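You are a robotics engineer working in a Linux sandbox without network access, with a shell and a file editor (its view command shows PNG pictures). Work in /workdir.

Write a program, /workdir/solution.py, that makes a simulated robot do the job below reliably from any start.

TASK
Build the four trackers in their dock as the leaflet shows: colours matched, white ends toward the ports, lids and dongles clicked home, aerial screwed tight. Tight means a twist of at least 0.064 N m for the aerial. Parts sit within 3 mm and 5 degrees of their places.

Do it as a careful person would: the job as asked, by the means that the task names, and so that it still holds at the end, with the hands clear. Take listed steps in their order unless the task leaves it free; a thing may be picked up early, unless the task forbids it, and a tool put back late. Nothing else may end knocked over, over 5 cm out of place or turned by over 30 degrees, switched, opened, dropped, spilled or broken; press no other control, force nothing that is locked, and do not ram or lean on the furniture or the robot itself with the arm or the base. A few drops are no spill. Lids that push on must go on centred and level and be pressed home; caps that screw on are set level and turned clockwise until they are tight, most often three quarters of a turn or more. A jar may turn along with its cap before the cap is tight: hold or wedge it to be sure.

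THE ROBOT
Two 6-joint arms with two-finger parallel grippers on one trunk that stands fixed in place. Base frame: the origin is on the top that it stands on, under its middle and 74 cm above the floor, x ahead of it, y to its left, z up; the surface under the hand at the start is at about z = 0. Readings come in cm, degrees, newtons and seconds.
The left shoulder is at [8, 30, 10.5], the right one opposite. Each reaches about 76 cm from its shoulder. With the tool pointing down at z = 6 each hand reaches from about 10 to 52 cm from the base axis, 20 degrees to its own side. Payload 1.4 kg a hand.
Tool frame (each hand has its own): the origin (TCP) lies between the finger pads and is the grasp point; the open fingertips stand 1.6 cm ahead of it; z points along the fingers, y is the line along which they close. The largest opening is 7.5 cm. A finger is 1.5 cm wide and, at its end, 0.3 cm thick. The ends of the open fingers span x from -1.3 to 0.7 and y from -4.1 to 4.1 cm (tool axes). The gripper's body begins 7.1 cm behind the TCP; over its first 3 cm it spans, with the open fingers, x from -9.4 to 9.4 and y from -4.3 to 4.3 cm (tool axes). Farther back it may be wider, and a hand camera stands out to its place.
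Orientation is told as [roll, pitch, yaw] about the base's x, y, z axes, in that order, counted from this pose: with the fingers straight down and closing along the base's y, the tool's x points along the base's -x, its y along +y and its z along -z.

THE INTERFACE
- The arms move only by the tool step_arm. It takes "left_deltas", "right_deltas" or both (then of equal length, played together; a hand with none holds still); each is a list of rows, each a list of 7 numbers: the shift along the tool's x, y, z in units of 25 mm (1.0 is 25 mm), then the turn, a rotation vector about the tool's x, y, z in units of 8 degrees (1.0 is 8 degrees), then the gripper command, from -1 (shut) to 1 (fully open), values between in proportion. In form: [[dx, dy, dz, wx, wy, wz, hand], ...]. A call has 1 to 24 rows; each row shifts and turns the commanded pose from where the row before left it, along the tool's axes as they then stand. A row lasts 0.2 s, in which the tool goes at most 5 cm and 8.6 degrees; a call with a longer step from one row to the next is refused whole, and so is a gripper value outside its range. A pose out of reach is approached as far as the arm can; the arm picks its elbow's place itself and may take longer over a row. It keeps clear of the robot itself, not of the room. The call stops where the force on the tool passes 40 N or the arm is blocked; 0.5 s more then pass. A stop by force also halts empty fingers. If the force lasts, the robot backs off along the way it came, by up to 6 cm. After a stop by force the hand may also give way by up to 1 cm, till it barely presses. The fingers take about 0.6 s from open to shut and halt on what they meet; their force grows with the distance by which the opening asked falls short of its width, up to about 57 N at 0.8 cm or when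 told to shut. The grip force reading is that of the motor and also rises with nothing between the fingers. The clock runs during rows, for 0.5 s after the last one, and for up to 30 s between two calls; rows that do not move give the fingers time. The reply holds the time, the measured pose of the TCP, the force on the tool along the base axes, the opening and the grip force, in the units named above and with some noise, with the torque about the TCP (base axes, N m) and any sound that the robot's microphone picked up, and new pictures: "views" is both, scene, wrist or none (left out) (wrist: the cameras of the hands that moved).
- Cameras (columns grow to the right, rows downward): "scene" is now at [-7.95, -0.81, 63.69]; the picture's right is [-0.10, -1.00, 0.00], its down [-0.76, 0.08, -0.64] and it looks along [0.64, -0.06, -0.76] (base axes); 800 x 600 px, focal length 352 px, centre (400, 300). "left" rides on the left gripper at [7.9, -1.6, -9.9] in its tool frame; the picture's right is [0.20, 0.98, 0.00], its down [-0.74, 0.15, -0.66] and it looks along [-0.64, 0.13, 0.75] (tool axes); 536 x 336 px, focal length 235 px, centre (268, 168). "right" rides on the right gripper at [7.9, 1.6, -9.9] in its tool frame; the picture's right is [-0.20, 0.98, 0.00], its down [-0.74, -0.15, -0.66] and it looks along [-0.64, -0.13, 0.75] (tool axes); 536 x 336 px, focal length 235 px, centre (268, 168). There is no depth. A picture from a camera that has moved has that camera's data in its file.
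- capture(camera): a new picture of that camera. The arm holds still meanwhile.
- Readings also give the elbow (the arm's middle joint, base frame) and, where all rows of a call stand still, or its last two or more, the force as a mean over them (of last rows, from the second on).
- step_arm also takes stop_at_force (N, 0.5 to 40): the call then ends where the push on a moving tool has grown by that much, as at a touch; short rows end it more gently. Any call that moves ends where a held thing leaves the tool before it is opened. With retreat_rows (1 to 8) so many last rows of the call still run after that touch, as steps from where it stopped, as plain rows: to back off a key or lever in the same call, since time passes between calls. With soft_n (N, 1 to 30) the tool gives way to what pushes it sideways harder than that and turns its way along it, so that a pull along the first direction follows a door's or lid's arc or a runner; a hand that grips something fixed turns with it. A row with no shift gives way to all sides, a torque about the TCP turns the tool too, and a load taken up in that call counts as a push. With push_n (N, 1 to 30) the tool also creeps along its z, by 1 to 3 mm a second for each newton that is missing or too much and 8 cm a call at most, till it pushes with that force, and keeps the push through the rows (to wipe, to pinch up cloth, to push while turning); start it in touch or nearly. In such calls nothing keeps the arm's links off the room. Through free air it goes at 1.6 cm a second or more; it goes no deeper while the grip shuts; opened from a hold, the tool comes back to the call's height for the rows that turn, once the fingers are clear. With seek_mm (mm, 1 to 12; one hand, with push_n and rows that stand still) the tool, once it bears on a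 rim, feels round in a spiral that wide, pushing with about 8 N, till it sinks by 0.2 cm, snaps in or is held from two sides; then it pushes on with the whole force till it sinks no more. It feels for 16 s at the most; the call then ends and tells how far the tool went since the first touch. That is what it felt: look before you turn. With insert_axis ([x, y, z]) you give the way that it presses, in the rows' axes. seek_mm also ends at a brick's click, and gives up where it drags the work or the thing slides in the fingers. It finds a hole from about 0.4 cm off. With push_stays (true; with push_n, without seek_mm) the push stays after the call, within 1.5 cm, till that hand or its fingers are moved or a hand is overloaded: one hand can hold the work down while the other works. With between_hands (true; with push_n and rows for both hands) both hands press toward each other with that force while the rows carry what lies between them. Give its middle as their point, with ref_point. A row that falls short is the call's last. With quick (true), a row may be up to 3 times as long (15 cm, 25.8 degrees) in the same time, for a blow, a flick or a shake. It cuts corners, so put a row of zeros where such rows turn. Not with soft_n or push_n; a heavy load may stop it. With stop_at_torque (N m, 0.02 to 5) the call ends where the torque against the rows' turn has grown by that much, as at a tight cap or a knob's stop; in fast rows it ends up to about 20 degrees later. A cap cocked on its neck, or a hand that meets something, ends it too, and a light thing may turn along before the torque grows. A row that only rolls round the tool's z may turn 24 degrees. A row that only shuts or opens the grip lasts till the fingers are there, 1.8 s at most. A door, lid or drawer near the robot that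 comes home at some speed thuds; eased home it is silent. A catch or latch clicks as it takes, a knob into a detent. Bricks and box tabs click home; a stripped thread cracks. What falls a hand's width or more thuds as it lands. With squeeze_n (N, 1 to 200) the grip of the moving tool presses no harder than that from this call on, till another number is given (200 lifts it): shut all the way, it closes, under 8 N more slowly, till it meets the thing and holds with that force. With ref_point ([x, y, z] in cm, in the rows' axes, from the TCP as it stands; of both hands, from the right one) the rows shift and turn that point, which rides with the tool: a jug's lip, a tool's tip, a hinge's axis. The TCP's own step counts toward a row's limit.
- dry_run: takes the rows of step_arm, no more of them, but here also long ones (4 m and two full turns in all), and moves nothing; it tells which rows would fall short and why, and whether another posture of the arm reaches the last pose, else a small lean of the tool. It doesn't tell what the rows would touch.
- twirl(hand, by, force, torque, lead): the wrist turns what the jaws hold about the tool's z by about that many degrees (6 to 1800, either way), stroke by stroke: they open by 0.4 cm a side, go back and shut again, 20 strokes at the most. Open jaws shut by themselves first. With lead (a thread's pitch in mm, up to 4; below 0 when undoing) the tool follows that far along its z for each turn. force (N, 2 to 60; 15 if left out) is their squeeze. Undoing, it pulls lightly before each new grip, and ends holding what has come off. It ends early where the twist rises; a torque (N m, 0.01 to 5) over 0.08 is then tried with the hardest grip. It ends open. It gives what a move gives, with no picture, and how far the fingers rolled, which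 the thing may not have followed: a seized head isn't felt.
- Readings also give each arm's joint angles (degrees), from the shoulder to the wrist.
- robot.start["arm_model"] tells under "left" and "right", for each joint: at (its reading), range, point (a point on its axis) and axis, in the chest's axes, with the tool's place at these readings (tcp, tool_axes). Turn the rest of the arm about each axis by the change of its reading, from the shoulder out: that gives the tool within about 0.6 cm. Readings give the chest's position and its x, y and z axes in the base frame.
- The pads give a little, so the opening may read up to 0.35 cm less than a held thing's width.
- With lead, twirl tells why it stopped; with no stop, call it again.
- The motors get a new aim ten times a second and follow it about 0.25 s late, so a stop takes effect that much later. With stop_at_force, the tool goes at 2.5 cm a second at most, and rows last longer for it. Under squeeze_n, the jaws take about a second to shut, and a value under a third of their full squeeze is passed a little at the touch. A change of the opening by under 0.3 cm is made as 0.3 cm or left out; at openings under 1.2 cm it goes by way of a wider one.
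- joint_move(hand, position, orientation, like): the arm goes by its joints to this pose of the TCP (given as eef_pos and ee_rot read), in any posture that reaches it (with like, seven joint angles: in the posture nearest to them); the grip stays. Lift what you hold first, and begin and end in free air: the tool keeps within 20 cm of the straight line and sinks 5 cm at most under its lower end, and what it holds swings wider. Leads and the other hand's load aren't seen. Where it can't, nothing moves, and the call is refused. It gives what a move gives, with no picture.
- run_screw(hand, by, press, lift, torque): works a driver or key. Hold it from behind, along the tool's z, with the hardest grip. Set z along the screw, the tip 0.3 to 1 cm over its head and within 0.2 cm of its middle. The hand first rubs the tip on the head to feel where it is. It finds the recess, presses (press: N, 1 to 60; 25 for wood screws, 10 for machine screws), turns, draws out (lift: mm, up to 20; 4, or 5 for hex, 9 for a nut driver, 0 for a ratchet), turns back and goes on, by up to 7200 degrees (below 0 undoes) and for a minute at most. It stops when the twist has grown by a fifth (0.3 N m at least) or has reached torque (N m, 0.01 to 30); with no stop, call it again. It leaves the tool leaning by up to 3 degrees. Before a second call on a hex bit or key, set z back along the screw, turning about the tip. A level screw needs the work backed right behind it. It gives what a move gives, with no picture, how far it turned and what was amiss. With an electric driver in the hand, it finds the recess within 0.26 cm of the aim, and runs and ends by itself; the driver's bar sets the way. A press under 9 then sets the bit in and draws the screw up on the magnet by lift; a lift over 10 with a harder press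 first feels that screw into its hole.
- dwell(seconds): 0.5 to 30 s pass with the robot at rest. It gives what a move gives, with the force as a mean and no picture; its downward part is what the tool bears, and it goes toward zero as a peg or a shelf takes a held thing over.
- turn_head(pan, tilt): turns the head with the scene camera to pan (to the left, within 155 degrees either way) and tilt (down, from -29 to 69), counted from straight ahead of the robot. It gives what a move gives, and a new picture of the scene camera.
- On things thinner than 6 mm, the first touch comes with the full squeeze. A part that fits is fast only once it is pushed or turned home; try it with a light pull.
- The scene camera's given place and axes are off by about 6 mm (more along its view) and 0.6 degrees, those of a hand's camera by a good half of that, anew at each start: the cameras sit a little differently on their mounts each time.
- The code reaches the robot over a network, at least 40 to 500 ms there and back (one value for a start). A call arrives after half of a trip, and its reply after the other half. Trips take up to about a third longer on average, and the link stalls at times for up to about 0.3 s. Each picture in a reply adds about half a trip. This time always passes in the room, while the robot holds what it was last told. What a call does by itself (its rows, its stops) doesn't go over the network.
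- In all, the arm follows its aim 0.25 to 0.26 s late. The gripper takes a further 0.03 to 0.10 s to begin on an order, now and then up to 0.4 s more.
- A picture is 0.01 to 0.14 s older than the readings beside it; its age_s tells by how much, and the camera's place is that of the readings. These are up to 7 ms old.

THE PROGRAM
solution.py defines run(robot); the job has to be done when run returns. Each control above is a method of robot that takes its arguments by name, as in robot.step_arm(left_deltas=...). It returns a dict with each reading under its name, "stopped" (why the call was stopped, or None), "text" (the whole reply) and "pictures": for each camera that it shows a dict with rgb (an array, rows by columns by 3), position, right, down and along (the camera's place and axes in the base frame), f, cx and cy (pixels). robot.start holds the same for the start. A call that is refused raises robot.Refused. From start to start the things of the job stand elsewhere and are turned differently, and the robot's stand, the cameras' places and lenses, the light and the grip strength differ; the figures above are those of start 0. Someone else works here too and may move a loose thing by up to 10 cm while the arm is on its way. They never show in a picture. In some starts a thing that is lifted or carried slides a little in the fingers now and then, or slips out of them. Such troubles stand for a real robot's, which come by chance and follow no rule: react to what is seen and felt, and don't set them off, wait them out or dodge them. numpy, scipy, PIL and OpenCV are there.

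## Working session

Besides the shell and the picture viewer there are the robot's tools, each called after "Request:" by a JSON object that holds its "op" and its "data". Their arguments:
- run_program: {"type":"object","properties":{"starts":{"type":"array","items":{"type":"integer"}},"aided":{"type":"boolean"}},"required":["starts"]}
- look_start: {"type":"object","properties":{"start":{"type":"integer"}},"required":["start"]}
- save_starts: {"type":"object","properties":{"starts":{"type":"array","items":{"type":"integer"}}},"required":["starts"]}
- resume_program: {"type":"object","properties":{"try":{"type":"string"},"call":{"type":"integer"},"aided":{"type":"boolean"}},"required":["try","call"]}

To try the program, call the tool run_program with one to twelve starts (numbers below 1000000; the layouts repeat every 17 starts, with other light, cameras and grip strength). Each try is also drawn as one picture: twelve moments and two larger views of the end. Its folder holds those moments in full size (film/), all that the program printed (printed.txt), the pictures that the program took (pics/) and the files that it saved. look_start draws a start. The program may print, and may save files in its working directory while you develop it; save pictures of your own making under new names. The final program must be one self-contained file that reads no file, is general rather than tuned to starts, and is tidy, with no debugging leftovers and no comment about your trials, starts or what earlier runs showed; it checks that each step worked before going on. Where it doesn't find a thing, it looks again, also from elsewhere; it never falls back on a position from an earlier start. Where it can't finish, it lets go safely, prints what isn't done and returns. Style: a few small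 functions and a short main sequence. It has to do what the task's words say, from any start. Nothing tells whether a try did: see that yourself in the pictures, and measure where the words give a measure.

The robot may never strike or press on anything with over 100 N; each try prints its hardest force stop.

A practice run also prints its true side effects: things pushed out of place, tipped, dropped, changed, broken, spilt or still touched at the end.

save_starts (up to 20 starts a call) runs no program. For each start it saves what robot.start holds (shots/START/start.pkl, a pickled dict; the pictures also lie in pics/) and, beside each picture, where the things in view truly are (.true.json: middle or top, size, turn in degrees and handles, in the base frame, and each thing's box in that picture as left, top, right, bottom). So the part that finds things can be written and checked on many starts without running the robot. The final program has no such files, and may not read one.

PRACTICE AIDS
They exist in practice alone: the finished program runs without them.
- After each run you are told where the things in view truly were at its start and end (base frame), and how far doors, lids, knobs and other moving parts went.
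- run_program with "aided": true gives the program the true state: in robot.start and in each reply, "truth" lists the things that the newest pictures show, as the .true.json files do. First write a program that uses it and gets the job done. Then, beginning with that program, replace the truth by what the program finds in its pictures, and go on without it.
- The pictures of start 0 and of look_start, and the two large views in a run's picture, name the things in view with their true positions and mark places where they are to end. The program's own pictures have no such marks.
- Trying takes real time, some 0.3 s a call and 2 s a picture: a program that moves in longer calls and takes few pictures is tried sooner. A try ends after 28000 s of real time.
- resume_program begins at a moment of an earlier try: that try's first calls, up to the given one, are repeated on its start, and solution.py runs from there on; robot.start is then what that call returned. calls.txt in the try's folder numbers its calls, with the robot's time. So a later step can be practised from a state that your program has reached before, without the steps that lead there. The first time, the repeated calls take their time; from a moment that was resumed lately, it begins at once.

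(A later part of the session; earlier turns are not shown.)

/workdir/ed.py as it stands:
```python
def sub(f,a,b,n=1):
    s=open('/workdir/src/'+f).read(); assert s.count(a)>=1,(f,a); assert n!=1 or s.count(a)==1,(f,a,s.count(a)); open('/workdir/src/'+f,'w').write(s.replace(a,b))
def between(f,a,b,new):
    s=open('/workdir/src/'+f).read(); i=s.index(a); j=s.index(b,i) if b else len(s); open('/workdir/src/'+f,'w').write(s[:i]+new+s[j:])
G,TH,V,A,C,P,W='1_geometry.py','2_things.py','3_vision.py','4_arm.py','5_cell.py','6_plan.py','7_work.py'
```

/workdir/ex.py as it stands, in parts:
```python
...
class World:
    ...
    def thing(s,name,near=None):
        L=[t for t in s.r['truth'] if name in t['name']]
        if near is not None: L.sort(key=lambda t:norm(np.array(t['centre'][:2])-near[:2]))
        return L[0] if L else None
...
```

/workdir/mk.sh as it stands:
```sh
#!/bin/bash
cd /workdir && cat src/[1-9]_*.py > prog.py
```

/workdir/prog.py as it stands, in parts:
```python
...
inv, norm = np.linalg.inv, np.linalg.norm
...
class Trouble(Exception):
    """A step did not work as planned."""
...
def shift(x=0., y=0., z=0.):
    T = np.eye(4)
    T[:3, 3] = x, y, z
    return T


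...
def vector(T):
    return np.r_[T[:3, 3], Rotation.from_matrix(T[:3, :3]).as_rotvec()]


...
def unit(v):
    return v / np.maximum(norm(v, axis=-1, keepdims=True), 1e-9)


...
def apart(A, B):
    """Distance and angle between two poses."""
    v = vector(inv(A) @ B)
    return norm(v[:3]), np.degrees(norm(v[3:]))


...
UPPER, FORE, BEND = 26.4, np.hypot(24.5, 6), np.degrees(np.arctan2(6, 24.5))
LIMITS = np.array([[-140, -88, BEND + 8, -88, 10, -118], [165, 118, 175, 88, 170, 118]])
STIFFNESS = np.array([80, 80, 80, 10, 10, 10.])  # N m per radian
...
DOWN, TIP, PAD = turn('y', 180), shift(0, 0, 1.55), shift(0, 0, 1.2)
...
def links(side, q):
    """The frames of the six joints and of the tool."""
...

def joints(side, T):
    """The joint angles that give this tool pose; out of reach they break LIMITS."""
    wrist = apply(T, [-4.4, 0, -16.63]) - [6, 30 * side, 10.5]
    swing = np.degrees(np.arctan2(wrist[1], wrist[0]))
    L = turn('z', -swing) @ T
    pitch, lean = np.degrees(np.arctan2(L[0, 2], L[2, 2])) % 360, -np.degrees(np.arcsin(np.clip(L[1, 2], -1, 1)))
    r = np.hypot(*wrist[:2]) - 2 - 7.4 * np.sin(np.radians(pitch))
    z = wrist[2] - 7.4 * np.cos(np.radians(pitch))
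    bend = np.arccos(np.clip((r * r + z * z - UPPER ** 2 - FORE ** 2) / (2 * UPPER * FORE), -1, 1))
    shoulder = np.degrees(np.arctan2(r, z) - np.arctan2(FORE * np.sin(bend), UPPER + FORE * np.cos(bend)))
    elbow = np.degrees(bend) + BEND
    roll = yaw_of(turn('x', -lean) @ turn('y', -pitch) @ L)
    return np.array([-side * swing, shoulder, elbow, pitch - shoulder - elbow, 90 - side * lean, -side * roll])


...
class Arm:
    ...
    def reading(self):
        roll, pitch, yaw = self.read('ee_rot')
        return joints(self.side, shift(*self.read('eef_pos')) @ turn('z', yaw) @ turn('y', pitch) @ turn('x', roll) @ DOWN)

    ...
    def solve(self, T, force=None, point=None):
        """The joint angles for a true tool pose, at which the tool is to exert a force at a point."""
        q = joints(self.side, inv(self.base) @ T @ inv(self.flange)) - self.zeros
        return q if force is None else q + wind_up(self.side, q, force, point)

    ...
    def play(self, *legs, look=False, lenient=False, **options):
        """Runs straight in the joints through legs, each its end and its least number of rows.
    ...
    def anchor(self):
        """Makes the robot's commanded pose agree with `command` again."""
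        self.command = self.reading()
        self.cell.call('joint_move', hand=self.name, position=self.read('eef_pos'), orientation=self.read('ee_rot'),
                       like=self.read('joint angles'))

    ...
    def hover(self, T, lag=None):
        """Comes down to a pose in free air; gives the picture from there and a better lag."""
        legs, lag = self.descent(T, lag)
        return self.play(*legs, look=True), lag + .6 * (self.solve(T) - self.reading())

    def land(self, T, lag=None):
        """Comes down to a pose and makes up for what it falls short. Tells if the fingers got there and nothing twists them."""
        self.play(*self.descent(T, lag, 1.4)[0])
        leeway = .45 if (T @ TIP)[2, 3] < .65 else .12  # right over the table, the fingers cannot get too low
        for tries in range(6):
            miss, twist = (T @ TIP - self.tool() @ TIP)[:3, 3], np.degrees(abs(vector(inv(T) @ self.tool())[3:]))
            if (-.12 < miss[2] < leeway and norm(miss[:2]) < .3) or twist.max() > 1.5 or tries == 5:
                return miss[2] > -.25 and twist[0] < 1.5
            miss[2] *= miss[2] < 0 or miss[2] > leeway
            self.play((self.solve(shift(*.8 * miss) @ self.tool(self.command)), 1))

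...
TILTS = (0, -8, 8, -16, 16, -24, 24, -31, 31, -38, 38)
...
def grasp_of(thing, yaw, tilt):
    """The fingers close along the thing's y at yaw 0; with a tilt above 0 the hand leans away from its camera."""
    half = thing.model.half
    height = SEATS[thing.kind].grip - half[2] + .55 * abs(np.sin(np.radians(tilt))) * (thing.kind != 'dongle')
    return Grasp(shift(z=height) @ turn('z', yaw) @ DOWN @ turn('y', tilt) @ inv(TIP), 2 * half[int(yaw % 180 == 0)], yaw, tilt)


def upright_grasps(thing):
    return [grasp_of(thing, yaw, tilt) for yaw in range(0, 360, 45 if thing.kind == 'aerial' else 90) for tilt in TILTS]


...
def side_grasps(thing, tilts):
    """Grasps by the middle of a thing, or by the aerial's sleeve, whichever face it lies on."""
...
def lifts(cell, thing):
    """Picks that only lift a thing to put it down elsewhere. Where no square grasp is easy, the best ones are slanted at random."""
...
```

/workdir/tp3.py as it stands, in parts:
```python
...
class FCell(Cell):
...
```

```bash
cd /workdir && cat src/6_plan.py
```

```text
# ---------------------------------------------------------------- Choosing an arm, a grasp and a way

Grasp = namedtuple('Grasp', 'T width yaw tilt')  # T: the tool's pose in the thing's frame
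# `goal` is a pose in the dock's frame or, with `aside`, one on the table; `final` is what the grasp has become by then.
Move = namedtuple('Move', 'cost arm thing grasp final goal aside', defaults=[False])
TILTS = (0, -8, 8, -16, 16, -24, 24, -31, 31, -38, 38)
SLANTS = [-40, -14, -.4, 0], [40, 14, .4, .3]  # the bounds of skew, lean, slide and lift
NEVER = 1e3


def grasp_of(thing, yaw, tilt):
    """The fingers close along the thing's y at yaw 0; with a tilt above 0 the hand leans away from its camera."""
    half = thing.model.half
    height = SEATS[thing.kind].grip - half[2] + .55 * abs(np.sin(np.radians(tilt))) * (thing.kind != 'dongle')
    return Grasp(shift(z=height) @ turn('z', yaw) @ DOWN @ turn('y', tilt) @ inv(TIP), 2 * half[int(yaw % 180 == 0)], yaw, tilt)


def upright_grasps(thing):
    return [grasp_of(thing, yaw, tilt) for yaw in range(0, 360, 45 if thing.kind == 'aerial' else 90) for tilt in TILTS]


def lying_grasps(thing):
    """Grasps of a lying dongle by its rear, from which its plug can be swung down."""
    grasps = [grasp_of(thing, yaw, s * tilt) for yaw in range(0, 360, 90) for s in (1, -1) for tilt in (57, 66, 78, 90)]
    deeper = shift(*[0, 0, .3] - .15 * thing.T[2, :3])
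    return [grasp._replace(T=deeper @ grasp.T) for grasp in grasps if (thing.T @ grasp.T)[2, 2] < -.75]


def side_grasps(thing, tilts):
    """Grasps by the middle of a thing, or by the aerial's sleeve, whichever face it lies on."""
    foot, grasps = shift(z=-1.5 * (thing.kind == 'aerial')) @ inv(thing.levelled()), []
    half = abs(foot[:3, :3].T) @ thing.model.half
    for yaw, tilt in product(range(0, 360, 90), tilts):
        tips = foot @ shift(z=max(.35 + .55 * abs(np.sin(np.radians(tilt))), half[2] - .2)) @ turn('z', yaw)
        grasps.append(Grasp(tips @ DOWN @ turn('y', tilt) @ inv(TIP), 2 * half[int(yaw % 180 == 0)], yaw, tilt))
    return [grasp for grasp in grasps if grasp.width < 6.4]


def toward_ends(thing, grasp):
    """A grasp moved to either end of a thing."""
    along = np.cross(thing.T[2, :3], grasp.T[:3, 1])
    reach = max(0, abs(along) @ thing.model.half - (1.3 if thing.kind == 'dongle' else .8)) * (thing.kind != 'aerial')
    return [grasp._replace(T=shift(*s * reach * along) @ grasp.T) for s in (1, -1)]


def slanted(thing, grasp, skew, lean, slide, lift):
    """A grasp turned about the vertical, leant along the way that it closes, and shifted; the fingers square the thing again."""
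    tool, (a, b) = thing.T @ grasp.T, np.radians([abs(skew), abs(lean)])
    tips = shift(*apply(tool, TIP[:3, 3])) @ turn('z', np.degrees(np.arctan2(-tool[0, 1], tool[1, 1])))
    across = 2 * abs(inv(thing.T) @ tips @ turn('z', skew))[:3, 1] @ thing.model.half
    width = min(across, (grasp.width + (2.3 + 2 * abs(slide)) * np.sin(a)) / np.cos(a)) + np.sin(b)
    slant = tips @ turn('z', skew) @ shift(slide, 0, lift + np.sin(b) * width / 2) @ turn('x', lean) @ inv(tips)
    return grasp._replace(T=inv(thing.T) @ slant @ tool, width=width)


def effort(arm, tool, blocks, opening, high):
    """What it costs to come down to a tool pose from a height: more with tilt, near limits and near obstacles."""
    postures = [arm.over(tool, z) for z in (0, .7, high / 2, high)]
    room = min(map(slack, postures))
    if room < 2.5:
        return 2 * NEVER - room
    if (gap := arm.clearance(postures[0], blocks, opening)) < -.05:
        return NEVER - 200 * gap
    gap = min(arm.clearance(q, blocks, opening) for q in postures[1:])
    own = min(arm.self_clearance(q, opening) for q in postures)
    stretched = max(0, 22 + BEND - postures[0][2]) / 2.5
    tight = stretched + max(0, 14 - room) ** 2 / 30 + 12 * max(0, .6 - gap) + 10 * max(0, 1.3 - own) ** 2
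    return NEVER * (gap < .1 or own < -.7) + (np.arccos(-tool[2, 2].clip(-1, 1)) / .25) ** 2 + tight


def berth(thing):
    """How much wider than a thing the fingers open to take it, and from how far above they come."""
    return (3.2, 7.5) if thing.kind == 'aerial' else (1.2, 5)


def pick_effort(arm, thing, grasp, blocks, wider=0.):
    spare, high = berth(thing)
    sunk = max(0, abs(thing.T[2, :3]) @ thing.model.half - thing.T[2, 3])  # then the table seems that much too low as well
    tool = shift(z=sunk) @ thing.T @ grasp.T
    blind = arm.blind(shift(z=1.6) @ tool, apply(tool, TIP[:3, 3]) + [0, 0, .5], blocks)
    return effort(arm, tool, blocks, grasp.width + spare + wider, high) + 6 * blind


def endings(cell, thing, place):
    """The moves that would bring a thing to a place in the dock, if it could be picked up so."""
    seat, moves = SEATS[thing.kind], []
    for arm in cell.arms:
        blocks = cell.obstacles(arm, but=thing)
        for grasp in upright_grasps(thing):
            tool = shift(z=seat.rest) @ cell.dock @ place @ grasp.T
            cost = effort(arm, tool, blocks, grasp.width + seat.spare, seat.rim - seat.rest + 2.5) + cell.whim()
            cost += 3 * (thing.kind == 'dongle' and arm.blind(shift(z=1) @ tool, apply(tool, TIP[:3, 3]), blocks))
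            pressed = arm.solve(tool, [0, 0, -max(seat.push, 4)], apply(tool, TIP[:3, 3]))
            if cost < NEVER and slack(pressed) > 0 and arm.self_clearance(pressed, grasp.width) > .4:
                for angle in seat.turns:
                    final = grasp_of(thing, grasp.yaw + angle, grasp.tilt)
                    moves.append(Move(cost, arm, thing, final, final, place @ turn('z', -angle)))
    moves.sort(key=lambda move: move.cost)
    if thing.kind == 'dongle' and thing.T[2, 2] < .7:
        return [move._replace(grasp=grasp, cost=move.cost + (abs(grasp.tilt) - 57) / 5) for move in moves
                for grasp in lying_grasps(thing) if grasp.yaw == move.final.yaw % 360]
    return moves


def tilt_of(held):
    """The tilt of the grasp in which a part has this pose in the tool's frame."""
    return np.degrees(np.arctan2(held[0, 2], -held[2, 2]))


def swing(wall, held, end, lean, thickness):
    """Tool poses that swing a dongle down against a wall: its lean goes to 0, and its tilt in the fingers to `end`."""
    start, poses = tilt_of(held), []
    way, (sideways, _, length) = np.sign(start - end), apply(turn('y', start) @ inv(PAD) @ held, [0, 0, -2.2])
    for k in np.linspace(0, 1, 6):
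        sin, cos = np.sin(np.radians(lean * (1 - k))), np.cos(np.radians(lean * (1 - k)))
        out = max(length * sin + .21 * cos, (length - 1.1) * sin + thickness * cos) - (way * sideways + .15 * k) * cos
        tilt = start + k * (end - start) - way * lean * (1 - k)
        poses.append(wall @ shift(0, out, .7 + length * cos) @ turn('z', -90 * way) @ DOWN @ turn('y', tilt) @ inv(PAD))
    return poses


def wall_of(dock, angle):
    """The foot of the middle of one of the dock's sides; y points out."""
    return dock @ turn('z', angle) @ shift(0, DOCK.half[int(angle % 180 == 0)], -DOCK_TOP)


def plan_swing(cell, move, held):
    """The best place along the dock's sides to stand a held dongle up: the wall's pose and the tool's."""
    walls = [wall_of(cell.dock, angle) @ shift(x) for angle in range(0, 360, 90)
             for x in (np.arange(-12, 13, 3) if angle % 180 == 0 else (-4, 0, 4))]
    blocks, thickness, options = cell.obstacles(move.arm, but=move.thing), 1.48 - move.grasp.width / 2, []
    for wall, lean in product(walls, np.minimum([60, 45, 72], abs(tilt_of(held) - move.final.tilt) + np.array([0, -12, 12]))):
        poses = swing(wall, held, move.final.tilt, max(lean, 5), thickness)
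        room = min(slack(move.arm.solve(T)) for T in (poses[0], poses[-1]))
        if room > 4 and distances(apply(wall, [[0, 1.8, 1], [0, 3.6, 1]]), blocks).min() > 1.6:
            options.append((max(0, 20 - room) + max(0, lean - 60) + 60 * (1 + poses[0][2, 2]) + cell.whim(), wall, poses))
    for _, wall, poses in sorted(options, key=lambda option: option[0]):
        ends = shift(*1.5 * wall[:3, 1]) @ poses[0], poses[0], poses[3], poses[-1], wall @ shift(0, 2, -1) @ inv(wall) @ poses[-1]
        if all(effort(move.arm, T, blocks, move.grasp.width + .8, 3.5) < 12 for T in ends):
            if not move.arm.blind(ends[-1], apply(ends[-1], TIP[:3, 3]), blocks):
                return wall, poses


def cheapest(cell, thing, ends, but):
    """The best of these endings for which a thing can be picked up where it is."""
    blocks, picks, moves = {arm: cell.obstacles(arm, but) for arm in cell.arms}, {}, []
    for move in ends:
        if move.cost < min((m.cost + 4 for m in moves), default=NEVER):
            key = move.arm, move.grasp.yaw % 360, move.grasp.tilt
            if key not in picks:
                picks[key] = pick_effort(move.arm, thing, move.grasp, blocks[move.arm])
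            moves.append(move._replace(cost=move.cost + picks[key]))
    for move in sorted(moves, key=lambda move: move.cost)[:12]:
        if move.cost < NEVER and (move.grasp.tilt == move.final.tilt or plan_swing(cell, move, inv(move.grasp.T))):
            return move


def free_spots(cell, thing):
    """Places and headings in the middle of the table where a thing could be set down, the likelier ones first."""
    spots = grid(np.arange(12, 50, 2.5), np.arange(-36, 37, 3), [1])
    room = distances(spots, cell.obstacles(cell.arms[0], but=thing)).min(0) - norm(sorted(thing.model.half)[1:])
    spots = spots[(room > 1) & (apply(inv(cell.leaflet), spots)[:, 1] < -5)]
    options = [(norm(spot - [28, 0, 0]) + rng.uniform(0, 25), *spot[:2], yaw) for spot in spots for yaw in range(0, 360, 30)]
    return [shift(x, y) @ turn('z', yaw) for _, x, y, yaw in sorted(options)]


def lifts(cell, thing):
    """Picks that only lift a thing to put it down elsewhere. Where no square grasp is easy, the best ones are slanted at random."""
    blocks = {arm: cell.obstacles(arm, but=thing) for arm in cell.arms}

    def pick(arm, square, slant, extra):
        grasp = slanted(thing, square, *slant)
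        cost = extra + abs(slant) @ [.25, .7, 3, 8] + pick_effort(arm, thing, grasp, blocks[arm]) + NEVER * (grasp.width > 6.4)
        return Move(cost + cell.whim(), arm, thing, grasp, square, thing.levelled(), aside=True), slant, extra

    squares = upright_grasps(thing) if thing.T[2, 2] > .7 else side_grasps(thing, TILTS)
    tried = [pick(arm, square, np.zeros(4), 0) for arm, square in product(cell.arms, squares)]
    if min(move.cost for move, *_ in tried) > 8:
        tried += [pick(move.arm, end, slant, 5) for move, slant, _ in tried for end in toward_ends(thing, move.final)]
    for good_enough in range(8, 24, 2):
        if min(move.cost for move, *_ in tried) > good_enough:
            tried += [pick(move.arm, move.final, np.clip(rng.normal(slant, [15, 5, .3, .1]), *SLANTS), extra)
                      for move, slant, extra in sorted(tried, key=lambda entry: entry[0].cost)[:60] for _ in range(5)]
    return [move for move, *_ in tried if move.cost < NEVER]


def flips(cell, thing, but):
    """Picks that turn a thing a quarter nearer to upright: the hand leans one way to take it, the other way to put it down."""
    blocks, level, moves = {arm: cell.obstacles(arm, but) for arm in cell.arms}, thing.levelled(), []
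    for arm, grasp in product(cell.arms, side_grasps(thing, (40, 45, 50))):
        rest = Thing(thing.name, turn('y', -90 * np.sign(grasp.tilt)) @ turn('z', -grasp.yaw) @ level).levelled()
        if rest[2, 2] > level[2, 2] + .5 and abs(rest[2, 1]) < .5:
            cost = pick_effort(arm, thing, grasp, blocks[arm]) + cell.whim()
            moves += [Move(cost, arm, thing, grasp, grasp, rest, aside=True)] * bool(cost < NEVER)
    return moves


def set_aside(cell, thing, picks, onward, good_enough):
    """Joins one of these picks with a place on the table, from where `onward` gives the cost of going on."""
    blocks, moves = {arm: cell.obstacles(arm, but=thing) for arm in cell.arms}, []
    picks = sorted(picks, key=lambda pick: pick.cost)[:8]
    for spot in free_spots(cell, thing)[:300 if picks else 0]:
        cost, i = min((pick.cost + pick_effort(pick.arm, Thing(thing.name, spot @ pick.goal), pick.final, blocks[pick.arm]), i)
                      for i, pick in enumerate(picks))
        if cost < NEVER and (cost := cost + onward(Thing(thing.name, spot @ picks[i].goal))) < NEVER:
            moves.append(picks[i]._replace(cost=cost, goal=spot @ picks[i].goal))
            if len(moves) == 12 or cost < picks[0].cost + good_enough:
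                break
    return min(moves, key=lambda move: move.cost, default=None)


def rescue(cell, thing):
    """A move that lays a fallen thing on the table, turned further toward upright where that can be done."""
    onward = lambda there: min((move.cost for move in flips(cell, there, thing)), default=NEVER) if there.upset() else 0
    return (set_aside(cell, thing, flips(cell, thing, thing) if thing.upset() else [], onward, 15)
            or set_aside(cell, thing, lifts(cell, thing), onward, 15))


def spare_port_endings(cell, thing, place):
    """Moves that stand a dongle in another free port, where it can be taken by its other faces."""
    for port in (place_of('dongle', colour) for colour in BAYS):
        there = Thing(thing.name, cell.dock @ port)
        if norm(port - place) > 1 and all(norm(t.T[:3, 3] - port[:3, 3]) > 1 for t in cell.fitted):
            if cheapest(cell, there, endings(cell, there, place), thing):
                yield from endings(cell, thing, port)


def awkwardness(cell, jobs):
    """What it would cost to fill these places in the dock, leaving the picking aside."""
    return sum(min([40] + [move.cost for move in endings(cell, Thing(name, cell.dock @ place), place)]) for name, place in jobs)


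def plan_slide(cell, jobs):
    """The best way to push the dock a little along, if that eases these jobs: an arm, its pose, the direction and how far."""
    home, options = cell.dock, [(awkwardness(cell, jobs) - 3, None)]
    for angle, length in product(range(0, 360, 90), (2, 3.5)):
        wall, front = wall_of(home, angle), wall_of(home, angle + 180)
        way, breadth = front[:3, 1], DOCK.half[int(angle % 180 != 0)]
        swept = apply(front, grid(np.linspace(-breadth, breadth, 30), [length / 2, length], [1]))
        if distances(swept, cell.obstacles(cell.arms[0])).min() > .5:
            pushes = [(arm, wall @ shift(0, 1.5, .9) @ turn('z', yaw) @ DOWN @ turn('y', tilt) @ inv(TIP))
                      for arm, yaw, tilt in product(cell.arms, range(0, 360, 30), (0, -16, 16))]
            costs = np.array([effort(arm, T, cell.obstacles(arm), 0, 4) for arm, T in pushes])
            cell.dock = shift(*length * way) @ home
            costs += [effort(arm, shift(*length * way) @ T, cell.obstacles(arm), 0, 4) for arm, T in pushes]
            options.append((costs.min() / 4 + length + awkwardness(cell, jobs), (*pushes[costs.argmin()], way, length)))
            cell.dock = home
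    return min(options, key=lambda option: option[0])[1]


def plan(cell, things, place):
    """The next move toward filling a place in the dock with one of these things."""
    options = []
    for thing in things:
        if thing.perched or thing.upset():
            options.append((0, rescue(cell, thing), thing, []))
            continue
        ends = endings(cell, thing, place)
        if thing.kind == 'dongle' and thing.T[2, 2] < .7 and not (ends and ends[0].cost < 8):
            ends += [move._replace(cost=move.cost + 6) for move in spare_port_endings(cell, thing, place)]
        ends.sort(key=lambda move: move.cost)
        move = cheapest(cell, thing, ends, thing)
        options.append((move.cost + 10 * (1 - thing.quality) if move else NEVER - thing.quality, move, thing, ends))
    for cost, move, thing, ends in sorted(options, key=lambda option: option[0]):
        if ends and not (move and move.cost < ends[0].cost + 10):
            onward = lambda there: getattr(cheapest(cell, there, ends, thing), 'cost', NEVER)
            aside = set_aside(cell, thing, lifts(cell, thing), onward, ends[0].cost + 2)
            move = aside if aside and not (move and move.cost < aside.cost + 4) else move
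        if move:
            return move
        cell.distrust(thing)
    raise Trouble('no arm can bring it to its place')
```

```bash
cd /workdir && cp -r src src_060 && cat > e1.py <<'EOF'
from ed import *
sub(G, "[[-140, -88, BEND + 8, -88, 10, -118]", "[[-140, -88, BEND + 15, -88, 10, -118]")
sub(G, '''def joints(side, T):
    """The joint angles that give this tool pose; out of reach they break LIMITS."""''',
'''def joints(side, T, straightest=0.):
    """The joint angles that give this tool pose, or that fall short of it with the arm bent by `straightest`."""''')
sub(G, "    bend = np.arccos(np.clip((r * r + z * z - UPPER ** 2 - FORE ** 2) / (2 * UPPER * FORE), -1, 1))\n",
"    bend = np.arccos(np.clip((r * r + z * z - UPPER ** 2 - FORE ** 2) / (2 * UPPER * FORE), -1, np.cos(np.radians(straightest))))\n")
sub(A, "q = joints(self.side, inv(self.base) @ T @ inv(self.flange)) - self.zeros", "q = joints(self.side, inv(self.base) @ T @ inv(self.flange), 14.9 + self.zeros[2]) - self.zeros")
sub(A, '''        return self.play(*legs, look=True), lag + .6 * (self.solve(T) - self.reading())
''', '''        shot = self.play(*legs, look=True)
        if apart(self.tool(), T)[0] > 2:
            self.anchor()
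            raise Trouble(f'the {self.name} hand is not where it was sent')
        return shot, lag + .6 * (self.solve(T) - self.reading())

    def nudge(self, way, rows=1):
        """Shifts the fingertips with little change in the joints, for a joint that turns back upsets its lag."""
        here = self.tool(self.command) @ TIP
        J = np.array([vector(inv(here) @ self.tool(self.command + step) @ TIP) for step in np.eye(6)]) * [1, 1, 1, 12, 12, 12]
        self.play((self.command + np.linalg.solve(J @ J.T + .003 * np.eye(6), J[:, :3] @ (way @ here[:3, :3])), rows))
''')
sub(A, "self.play((self.solve(shift(*.8 * miss) @ self.tool(self.command)), 1))", "self.nudge(.8 * miss)")
EOF
python3 e1.py && ./mk.sh && cat > t50.py <<'EOF'
import numpy as np
from prog import *
np.set_printoptions(precision=2, suppress=True)
tool=lambda q: links(1,q)[6]
for q in ([0,70,32,40,90,0],[0,55,45,60,90,30],[20,25,76,79,90,0],[0,-20,130,65,90,0]):
    q=np.array(q,float)
    for w,lam in ((6,.005),(12,.003),(20,.003)):
        here=tool(q)@TIP
        J=np.array([vector(inv(here)@tool(q+s)@TIP) for s in np.eye(6)])*[1,1,1,w,w,w]
        out=[]
        for way in np.eye(3)*.3:
            d=np.linalg.solve(J@J.T+lam*np.eye(6),J[:,:3]@(way@here[:3,:3]))
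            T=tool(q+d)@TIP
            out.append(f'{(T-here)[:3,3]} {apart(T,here)[1]:.2f}deg dq{abs(d).max():.1f}')
        print(q,w,lam,*out)
EOF
python3 t50.py; cat fake.py | head -40; ls *.py | tr '\n' ' '
```

```text
[ 0. 70. 32. 40. 90.  0.] 6 0.005 [0.28 0.   0.  ] 0.57deg dq0.5 [-0.   0.3  0. ] 0.11deg dq0.3 [-0.  -0.   0.3] 0.12deg dq0.3
[ 0. 70. 32. 40. 90.  0.] 12 0.003 [ 0.25  0.   -0.  ] 0.43deg dq0.9 [-0.   0.3  0. ] 0.03deg dq0.3 [-0.01  0.    0.3 ] 0.09deg dq0.3
[ 0. 70. 32. 40. 90.  0.] 20 0.003 [ 0.22  0.   -0.01] 0.28deg dq1.3 [-0.   0.3  0. ] 0.01deg dq0.3 [-0.02  0.    0.3 ] 0.06deg dq0.4
[ 0. 55. 45. 60. 90. 30.] 6 0.005 [0.28 0.   0.  ] 0.49deg dq0.4 [-0.   0.3  0. ] 0.12deg dq0.3 [-0.01  0.    0.3 ] 0.19deg dq0.3
[ 0. 55. 45. 60. 90. 30.] 12 0.003 [ 0.27  0.   -0.01] 0.32deg dq0.9 [-0.   0.3  0. ] 0.03deg dq0.3 [-0.01  0.    0.29] 0.12deg dq0.4
[ 0. 55. 45. 60. 90. 30.] 20 0.003 [ 0.25  0.   -0.01] 0.18deg dq1.3 [-0.   0.3  0. ] 0.01deg dq0.3 [-0.02  0.    0.29] 0.07deg dq0.5
[20. 25. 76. 79. 90.  0.] 6 0.005 [ 0.29  0.   -0.  ] 0.35deg dq0.5 [-0.    0.29  0.  ] 0.19deg dq0.4 [-0.01  0.    0.29] 0.27deg dq0.3
[20. 25. 76. 79. 90.  0.] 12 0.003 [ 0.29  0.   -0.01] 0.12deg dq0.8 [0.  0.3 0. ] 0.06deg dq0.4 [-0.01  0.    0.29] 0.09deg dq0.5
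[20. 25. 76. 79. 90.  0.] 20 0.003 [ 0.28  0.   -0.01] 0.05deg dq0.9 [0.  0.3 0. ] 0.02deg dq0.4 [-0.01  0.    0.29] 0.04deg dq0.6
[  0. -20. 130.  65.  90.   0.] 6 0.005 [0.29 0.   0.  ] 0.23deg dq0.4 [-0.    0.28 -0.  ] 0.34deg dq0.6 [-0.    0.    0.29] 0.16deg dq0.6
[  0. -20. 130.  65.  90.   0.] 12 0.003 [0.29 0.   0.  ] 0.06deg dq0.6 [-0.    0.29  0.  ] 0.10deg dq0.8 [-0.    0.    0.29] 0.04deg dq0.7
[  0. -20. 130.  65.  90.   0.] 20 0.003 [0.29 0.   0.  ] 0.02deg dq0.7 [-0.    0.28  0.  ] 0.04deg dq0.8 [-0.   -0.    0.29] 0.02deg dq0.7
"""offline layouts for the planner"""
import pickle,os
from prog import *
from lay import *
from tv2 import tname
import tv2
def layout(s):
    f=f'/workdir/v/lay{s}.pkl'
    if not os.path.exists(f):
        from tv1 import shot_of
        keep=tv2.run(s); th=truths(s); out=[]
        for t in th:
            n=tname(t)
            if n:
                T=shift(*t['centre'])@turn('z',t['yaw'])
                if n[0]=='dongle': T=T@(turn('x',90) if t['centre'][2]<.8 else turn('x',90)@turn('z',90))
                out.append((n,T))
        for k in keep:
            if k.quality>.6 and sum(n==k.name for n,_ in out)<STOCK[k.name] and all(norm(T[:2,3]-k.T[:2,3])>3.5 or n!=k.name for n,T in out): out.append((k.name,k.T))
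        d=[t for t in th if 'dock' in t['name']][0]; W=shift(*d['centre'][:2],2.5)@turn('z',d['yaw'])
        l=[t for t in th if t['name']=='leaflet']
        if l: L=shift(*l[0]['centre'][:2])@turn('z',l[0]['yaw'])@shift(0,-9.65)
        else: L=max([find_leaflet(shot_of(views(s)[i])) for i in(4,5,6)],key=lambda x:x[1])[0]
        pickle.dump((W,L,out),open(f,'wb'))
    return pickle.load(open(f,'rb'))
if __name__=='__main__':
    for s in range(17):
        W,L,out=layout(s); print(s,len(out),W[:2,3],round(yaw_of(W)),L[:2,3].round(),round(yaw_of(L)))
arm.py bund.py dbg.py dev.py dev2.py dev_solution.py dh.py ds.py ds2.py e.py e1.py e2.py e3.py e4.py e5.py e6.py e7.py e8.py ed.py ex.py ex2.py fake.py fi.py geo.py kin.py la.py lay.py m.py mont.py parts.py prog.py sab_solution.py sm.py solution.py t1.py t10.py t11.py t12.py t13.py t14.py t15.py t16.py t17.py t18.py t19.py t2.py t20.py t21.py t22.py t23.py t24.py t25.py t26.py t27.py t28.py t29.py t3.py t30.py t31.py t32.py t33.py t34.py t35.py t36.py t37.py t38.py t39.py t4.py t40.py t41.py t42.py t5.py t50.py t6.py t7.py t8.py t9.py tb.py tb2.py tb3.py tc.py td1.py td2.py td3.py tg.py tp1.py tp2.py tp3.py tp4.py tv1.py tv2.py tv3.py tv4.py tv5.py tv6.py tw1.py tw2.py tw3.py tw4.py vis.py z1.py z2.py z3.py z4.py z5.py z6.py z7.py z8.py z9.py 
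```

```bash
cd /workdir && ls -lt tp*.py z*.py t3*.py t4*.py | head -12; cat tp4.py; cat tp3.py | head -70
```

```text
-rw-r--r-- 1 agent agent 1477 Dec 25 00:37 t42.py
-rw-r--r-- 1 agent agent  569 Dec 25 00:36 t41.py
-rw-r--r-- 1 agent agent 1303 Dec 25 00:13 t40.py
-rw-r--r-- 1 agent agent  773 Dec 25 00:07 t39.py
-rw-r--r-- 1 agent agent  756 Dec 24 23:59 t34.py
-rw-r--r-- 1 agent agent  666 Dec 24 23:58 t38.py
-rw-r--r-- 1 agent agent 1243 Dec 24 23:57 t37.py
-rw-r--r-- 1 agent agent  382 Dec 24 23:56 t36.py
-rw-r--r-- 1 agent agent  311 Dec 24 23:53 t35.py
-rw-r--r-- 1 agent agent  968 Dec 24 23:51 t33.py
-rw-r--r-- 1 agent agent 1616 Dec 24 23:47 t32.py
-rw-r--r-- 1 agent agent 1228 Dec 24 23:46 t31.py
from tp3 import *
def detail(c,a,tool,op,but):
    q=a.solve(tool); F=a.frames(q); B=c.obstacles(a,but)
    hand=apply(F[6],a.balls[:,:3]+a.balls[:,4:]*[0,op/2,0]); D=distances(hand,B)-a.balls[:,3]; i,j=np.unravel_index(D.argmin(),D.shape)
    limb = np.vstack([np.linspace(apply(F[2], [-4, 0, 0]), F[3, :3, 3], 5), F[[2, 4], :3, 3]]); L=distances(limb,B)-4.5; k,l=np.unravel_index(L.argmin(),L.shape)
    z=hand[:,2]-a.balls[:,3]
    print('q',q.round(),'blk %.1f'%D.min(),B[i,9:].round(1),a.balls[j].round(1),'table %.1f'%z.min(),a.balls[z.argmin()].round(1),'limb %.1f'%L.min(),B[k,9:].round(1),l,'all %.1f'%a.clearance(q,B,op))
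if __name__=='__main__':
  for s,n in((8,'red'),(16,'red'),(6,'yellow')):
    c=FCell(s); t=[t for t in c.loose if t.name==('dongle',n)][0]
    for y,tl in((270,-120),(90,120),(90,105),(270,-105)):
        g=grasp_of(t,y,tl); detail(c,c.arms[1],t.T@g.T,3,t)
from tp1 import *
import prog
class FCell(Cell):
    def __init__(c,s):
        c.dock,c.leaflet,out=layout(s); c.arms=[FArm(c,n) for n in SIDE]; c.loose=[Thing(n,T) for n,T in out]; c.fitted=[]; c.setbacks=0
def why(c,th,place,e,L):
    t=th[0]; print('  FAIL',t.name,t.T[:3,3].round(1),round(yaw_of(t.T)),e)
    if 'way' in str(e):
        tb=e.__traceback__
        while tb.tb_next: tb=tb.tb_next
        f=tb.tb_frame.f_locals; a=f['self']; print('   ',f['ends'].round(),[a.tool(q)[:3,3].round() for q in f['ends']],f['least'],a.held is not None, [round(slack(q)) for q in f['ends']]); return
    ends=endings(c,t,place); print('    ends',len(ends),[(m.arm.name[0],m.final.yaw,m.final.tilt,m.grasp.tilt,round(m.cost)) for m in ends[:5]])
    near=sorted((round(float(distances(t.T[None,:3,3],np.array(o.blocks())).min()),1),o.kind) for o in c.loose if o is not t)[:3]; print('    near',near,'leaf',apply(inv(c.leaflet),t.T[:3,3]).round(1),'dock',apply(inv(c.dock),t.T[:3,3]).round(1))
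    sp,high=berth(t)
    for a in c.arms:
        B=c.obstacles(a,t); o=[]
        for g in (upright_grasps(t) if t.T[2,2]>.7 else lying_grasps(t)):
            Q=[a.solve(shift(z=z)@t.T@g.T) for z in(0,.7,high/2,high)]
            if slack(Q[0])>-3: o.append('%d,%d:%.0f/%.0f/%.1f/%.1f'%(g.yaw,g.tilt,slack(Q[0]),slack(Q[3]),a.clearance(Q[0],B,g.width+sp),min(a.clearance(q,B,g.width+sp) for q in Q[1:])))
        if o: print('    ',a.name,*o[:26])
def sim(s,verbose=False):
    c=FCell(s); o=[]; t0=time.time(); hi=0
    def go(arm,h,T,op):
        nonlocal hi
        for a in c.arms:
            if a is not arm and abs(a.command-PARK).max()>1: a.route(PARK,a.opening,1.5); a.command=PARK.copy()
        q=arm.over(T,h); p=arm.route(q,op,1.5); arm.command=q; arm.opening=op; hi=max(hi,len(p)); return len(p)
    for kind in SEATS:
        cols=[None] if kind=='aerial' else sorted(BAYS,key=lambda k:norm(abs(apply(c.dock,[BAYS[k],4.4,0])[:2]-[6,0])-[0,30]))
        for col in cols:
            name=(kind,col if kind in('shell','dongle') else None); place=place_of(kind,col); txt=''
            try:
                for stage in range(4):
                    th=[t for t in c.loose if t.name==name]
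                    if not th: txt='absent'; break
                    m=plan(c,th,place); sp,high=berth(m.thing)
                    n1=go(m.arm,high,m.thing.T@m.grasp.T,m.grasp.width+sp); c.loose.remove(m.thing); m.arm.held=Thing(name,inv((m.final if m.aside else m.grasp).T)); m.arm.opening=m.grasp.width
                    if m.grasp.tilt!=m.final.tilt:
                        wall,poses=plan_swing(c,m,inv(m.grasp.T)); go(m.arm,3.5,shift(*1.5*wall[:3,1])@poses[0],m.grasp.width); m.arm.command=m.arm.over(poses[-1],3.5); m.arm.held=Thing(name,inv(m.final.T))
                    G=m.goal if m.aside else c.dock@m.goal
                    n2=go(m.arm,3.3,G@m.final.T,m.grasp.width); m.arm.held=None; m.arm.command=m.arm.over(G@m.final.T,high)
                    txt+="~"*bool(m.grasp.width>m.final.width+.01)
                    txt+='%s%d%s(%.0f)'%(m.arm.name[0].upper() if m.aside else m.arm.name[0],m.grasp.tilt,'>%d'%m.final.tilt if m.final.tilt!=m.grasp.tilt else '',m.cost)
                    if not m.aside and norm(m.goal[:3,3]-place[:3,3])<.1: c.fitted.append(Thing(name,place)); break
                    c.loose.append(Thing(name,G)); txt+='+'
            except Trouble as e:
                txt+='!!'+str(e)[:22]; 
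                if verbose: why(c,th,place,e,locals())
                for a in c.arms: a.held=None; a.command=PARK.copy()
            o.append(txt)
        o.append('|')
    print(s,'%.0fs'%(time.time()-t0),*o,flush=True)
if __name__=='__main__':
    for s in list(map(int,sys.argv[1:])) or range(17): sim(s,True)
```

```bash
cd /workdir && export OMP_NUM_THREADS=1 && cat tp1.py | head -20; (timeout 550 python3 tp3.py 12 15 10 0 1 2 3 4 5 > /tmp/a.txt 2>&1 &  timeout 550 python3 tp3.py 6 7 8 9 11 13 14 16 > /tmp/b.txt 2>&1; wait); cut -c1-420 /tmp/a.txt /tmp/b.txt
```

```text
import sys,time
from fake import *
class FArm(Arm):
    def __init__(s,cell,name):
        s.cell,s.name,s.side,s.balls=cell,name,SIDE[name],hand_balls(name); s.command,s.opening,s.held=PARK.copy(),7.5,None; s.refused=[]; s.assume(np.zeros(18))
    def reading(s): return s.command
def blocks_of(W,L,things):
    return np.array(STAND+[block(W@shift(z=-1.25),[14.46,6.485,1.25]),block(L@BOARD@shift(0,15.3,-3),[21,15.3,3]),block(L@shift(0,31),[150,10,90])]+[b for t in things for b in t.blocks()])
def ok(arm,tool,blocks,op,high=5):
    qs=[arm.solve(shift(z=z)@tool) for z in(0,.7,2.5,high)]
    sl=min(map(slack,qs))
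    if sl<3: return None
    if arm.clearance(qs[0],blocks,op)<-.02: return None
    c=min(arm.clearance(q,blocks,op) for q in qs[1:])
    return (sl,c) if c>.15 else None
arms=[FArm(None,n) for n in SIDE]
if __name__=='__main__':
  for s in range(17):
    W,L,out=layout(s)
    th=[Thing(('aerial',None),W@shift(0,4.4,4.25))]+[Thing(('lid',None),W@shift(x,-2.2,1.8)) for x in BAYS.values()]+[Thing(('shell','red'),W@shift(x,-2.2,.43)) for x in BAYS.values()]
Traceback (most recent call last):
  File "/workdir/tp3.py", line 54, in <module>
    for s in list(map(int,sys.argv[1:])) or range(17): sim(s,True)
                                                       ~~~^^^^^^^^
  File "/workdir/tp3.py", line 36, in sim
    m=plan(c,th,place); sp,high=berth(m.thing)
  File "/workdir/prog.py", line 1609, in plan
    move = cheapest(cell, thing, ends, thing)
  File "/workdir/prog.py", line 1498, in cheapest
    picks[key] = pick_effort(move.arm, thing, move.grasp, blocks[move.arm])
                 ~~~~~~~~~~~^^^^^^^^^^^^^^^^^^^^^^^^^^^^^^^^^^^^^^^^^^^^^^^
  File "/workdir/prog.py", line 1427, in pick_effort
    blind = arm.blind(shift(z=1.6) @ tool, apply(tool, TIP[:3, 3]) + [0, 0, .5], blocks)
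  File "/workdir/prog.py", line 950, in blind
    return distances(np.linspace(point, apply(tool, self.mount[:3, 3]), 25)[2:], blocks).min() < .2
                                                    ^^^^^^^^^^
AttributeError: 'FArm' object has no attribute 'mount'
Traceback (most recent call last):
  File "/workdir/tp3.py", line 54, in <module>
    for s in list(map(int,sys.argv[1:])) or range(17): sim(s,True)
                                                       ~~~^^^^^^^^
  File "/workdir/tp3.py", line 36, in sim
    m=plan(c,th,place); sp,high=berth(m.thing)
  File "/workdir/prog.py", line 1609, in plan
    move = cheapest(cell, thing, ends, thing)
  File "/workdir/prog.py", line 1498, in cheapest
    picks[key] = pick_effort(move.arm, thing, move.grasp, blocks[move.arm])
                 ~~~~~~~~~~~^^^^^^^^^^^^^^^^^^^^^^^^^^^^^^^^^^^^^^^^^^^^^^^
  File "/workdir/prog.py", line 1427, in pick_effort
    blind = arm.blind(shift(z=1.6) @ tool, apply(tool, TIP[:3, 3]) + [0, 0, .5], blocks)
  File "/workdir/prog.py", line 950, in blind
    return distances(np.linspace(point, apply(tool, self.mount[:3, 3]), 25)[2:], blocks).min() < .2
                                                    ^^^^^^^^^^
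AttributeError: 'FArm' object has no attribute 'mount'
```

```bash
cd /workdir && export OMP_NUM_THREADS=1 && sed -i 's/s.refused=\[\]; /s.refused=[]; s.mount=MOUNT[name]; /' tp1.py && (timeout 550 python3 tp3.py 12 15 10 0 1 2 3 4 5 > /tmp/a.txt 2>&1 &  timeout 550 python3 tp3.py 6 7 8 9 11 13 14 16 > /tmp/b.txt 2>&1; wait); cut -c1-420 /tmp/a.txt /tmp/b.txt
```

```text
12 9s r0(0) | r0(0) r8(2) L0(0)+r0(0) L-16(3)+r0(0) | r0(0) r-16(2) r-24(8) L0(0)+r0(0) | r0(0) r0(0) r0(0) r-38(15) | r57>0(5) r-78>0(5) r66>0(5) r-90>0(7) |
15 8s r0(0) | r0(0) r0(0) r0(0) l-8(1) | r-8(1) r-16(3) r-16(3) l0(2) | r0(0) r0(0) r0(0) r-16(3) | r66>16(8) R-16(10)+r66>0(5) r-66>0(8) r66>0(5) |
10 8s r-8(1) | r-16(2) L0(0)+r0(0) r0(0) r0(0) | r0(0) r-8(1) r-8(2) l-24(7) | r0(0) r0(0) r0(0) r0(0) | absent r-66>0(5) R-24(11)+r66>0(5) r66>-8(5) |
0 11s r0(0) | l0(3) l-16(2) r8(3) r-16(6) | r0(0) l-16(2) l-16(3) l16(7) | r0(0) r-16(2) r8(5) R31(12)+r0(0) | R-8(5)+r-66>0(5) R0(6)+r66>0(5) r66>0(5) r66>0(5) |
1 10s r0(0) | l0(0) r0(0) l-8(1) l-16(2) | l0(0) l0(0) l-8(1) l-16(2) | r0(0) r0(0) r-8(1) r-38(14) | r66>0(5) r66>0(5) r66>0(5) R0(5)+r66>0(5) |
2 9s R0(0)+l0(0) | l0(0) l-8(1) l0(0) l0(0) | l0(0) l0(0) l0(0) l-24(7) | l0(0) l0(0) l-8(1) R-8(1)+l0(0) | l66>0(5) L24(11)+l66>0(5) l57>-8(6) l78>-8(7) |
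3 19s r-38(17) | r-24(9) ~L-31(19)+r0(0) r-16(2) r0(0) | r0(0) r0(0) r-8(2) L8(5)+r0(0) | r0(0) r0(0) r-8(1) r-16(3) | r66>0(5) ~R-38(26)+r-66>0(5) r-90>0(7) r66>0(5) |
4 10s r8(2) | r-24(8) r0(0) l8(1) r16(8) | r-8(1) r-16(2) l-16(2) l0(4) | r0(0) r0(0) r0(0) r0(0) | R0(5)+r66>0(5) R16(11)+r78>0(5) r-78>0(6) r-78>-8(6) |
5 9s r0(0) | L0(0)+r0(0) r0(0) L0(0)+r0(0) r-8(2) | r0(0) r-8(1) L0(0)+r0(0) l-16(2) | r0(0) r0(0) r0(0) r0(0) | r66>-16(6) r66>-16(6) absent R-24(13)+r78>-8(5) |
6 10s r-8(1) | r-16(2) L0(0)+r0(0) l16(4) r0(0) | r0(0) r0(0) r-8(1) l-16(2) | r0(0) r0(0) r0(0) r-8(1) | r-78>0(6) R-8(7)+r66>0(5) R0(5)+r66>0(5) r78>-8(9) |
7 12s r-24(9) | l-8(1) r8(5) r0(0) L8(1)+r-8(1) | r0(0) r0(0) r8(1) r8(8) | r0(0) l0(0) r-8(1) r-16(3) | r-66>0(5) r78>0(6) R-31(18)+r78>0(6) r78>0(5) |
8 10s r0(0) | r-24(7) r0(0) L-24(6)+r0(0) l0(4) | r0(0) r-8(1) r16(3) l-24(6) | r0(0) r0(0) r0(0) r8(1) | R-8(5)+r66>0(5) r66>0(5) r-66>0(5) R-24(12)+r66>0(5) |
9 12s r0(0) | l0(1) l-8(1) L-31(15)+r0(0) l-24(8) | l0(0) l8(1) l-16(2) L0(0)+r0(0) | r0(0) r0(0) r-8(1) r-8(1) | R0(5)+r66>0(5) r-90>0(7) r78>0(5) r66>-8(5) |
11 9s R0(0)+l0(0) | l0(0) l0(0) l-16(2) l0(0) | l0(0) l0(0) l0(0) l0(0) | l0(0) l8(3) R-31(10)+l0(0) R-8(1)+l0(0) | l66>0(6) l-78>0(5) l-90>0(7) l78>0(5) |
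13 10s r0(0) | l0(3) r-8(1) l-8(3) r0(0) | r0(0) r0(0) r-8(2) l8(5) | r0(0) r0(0) r0(0) r-24(6) | r-66>0(11)+r16(29) R-8(6)+r-66>0(5) r78>0(9) r66>0(5) |
14 7s r0(0) | r0(0) L0(1)+r-8(1) r0(0) l-16(2) | r0(0) r0(2) r-16(5) l-16(4) | r0(0) r0(0) r-24(6) r-24(6) | r-78>0(5) r-66>-16(6) r78>-16(6) r78>-16(6) |
16 10s r0(1) | r0(0) r-8(1) r0(0) l-16(3) | r0(1) r8(2) r-24(6) l-8(4) | r0(0) r0(0) r0(0) r-38(14) | r66>0(5) r-66>0(5) r-90>0(7) R0(5)+r66>-8(5) |
```

```bash
cd /workdir && export OMP_NUM_THREADS=1 && cat > t51.py <<'EOF'
from tp3 import *
for s in range(17):
    c=FCell(s)
    far=lambda t: norm(abs(t.T[:2,3]-[6,0])-[0,30])
    for t in sorted([t for t in c.loose if t.kind!='rack'],key=far)[-2:]:
        if far(t)<55: continue
        T0=t.T.copy(); d=unit((T0[:3,3]-[6,30*np.sign(T0[1,3]),0])*[1,1,0]); o=[]
        for e in (0,1,2,3,4,5,6):
            t.T=shift(*e*d)@T0
            L=lifts(c,t); o.append(round(min([m.cost for m in L],default=-1)))
        t.T=T0
        print(s,t.name,T0[:2,3].round(),round(far(t),1),o,flush=True)
EOF
timeout 570 python3 t51.py
```

```text
0 ('lid', None) [ 60. -39.] 55.0 [7, 8, 10, 11, 13, 19, 23]
3 ('dongle', 'yellow') [ 67. -32.] 60.6 [14, 18, 33, -1, -1, -1, -1]
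3 ('aerial', None) [ 67. -37.] 61.1 [8, 12, -1, -1, -1, -1, -1]
5 ('dongle', 'red') [ 50. -65.] 55.7 [7, 9, 10, 7, 7, 10, 11]
7 ('dongle', 'yellow') [ 65. -25.] 59.3 [7, 7, 8, 8, 12, -1, -1]
8 ('shell', 'yellow') [59. 14.] 55.4 [3, 5, 5, 7, 7, 7, 9]
11 ('lid', None) [ 61. -16.] 56.9 [5, 5, 7, 8, 8, 13, 13]
12 ('dongle', 'blue') [ 43. -71.] 55.0 [5, 5, 7, 8, 11, 11, 14]
12 ('lid', None) [ 61. -56.] 61.3 [8, 13, 13, -1, -1, -1, -1]
15 ('dongle', 'red') [ 51. -66.] 57.9 [7, 7, 8, 10, 13, 17, 21]
16 ('lid', None) [ 61. -50.] 58.9 [7, 8, 8, 13, 15, -1, -1]
```

```bash
cd /workdir && export OMP_NUM_THREADS=1 && cat > e1.py <<'EOF'
from ed import *
sub(P, '''def upright_grasps(thing):
    return [grasp_of(thing, yaw, tilt) for yaw in range(0, 360, 45 if thing.kind == 'aerial' else 90) for tilt in TILTS]
''', '''def upright_grasps(thing, tilts=TILTS):
    return [grasp_of(thing, yaw, tilt) for yaw in range(0, 360, 45 if thing.kind == 'aerial' else 90) for tilt in tilts]
''')
sub(P, "squares = upright_grasps(thing) if thing.T[2, 2] > .7 else side_grasps(thing, TILTS)", "squares = (upright_grasps if thing.T[2, 2] > .7 else side_grasps)(thing, (*TILTS, -45, -52))")
EOF
python3 e1.py && ./mk.sh && sed -i 's/if far(t)<55/if far(t)<58/' t51.py && sed -i 's/o.append(round(min(\[m.cost for m in L\],default=-1)))/o.append(min([(round(m.cost),m.final.yaw,m.final.tilt) for m in L],default=-1))/' t51.py && timeout 570 python3 t51.py
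```

```text
3 ('dongle', 'yellow') [ 67. -32.] 60.6 [(17, 0, -38), (14, 0, -45), (18, 0, -45), (26, 0, -52), (27, 0, -52), (29, 0, -52), (27, 0, -52)]
3 ('aerial', None) [ 67. -37.] 61.1 [(10, 270, -45), (10, 270, -45), (10, 270, -45), (11, 270, -45), (13, 270, -52), (15, 270, -52), (14, 270, -52)]
7 ('dongle', 'yellow') [ 65. -25.] 59.3 [(7, 90, -38), (7, 90, -38), (8, 90, -38), (8, 90, -38), (10, 90, -45), (10, 90, -45), (10, 90, -45)]
12 ('lid', None) [ 61. -56.] 61.3 [(8, 270, -38), (10, 270, -45), (10, 270, -45), (11, 270, -45), (15, 270, -45), (16, 270, -45), (24, 270, -52)]
16 ('lid', None) [ 61. -50.] 58.9 [(7, 0, -38), (8, 0, -38), (8, 0, -38), (10, 0, -45), (11, 0, -45), (11, 0, -45), (14, 0, -45)]
```

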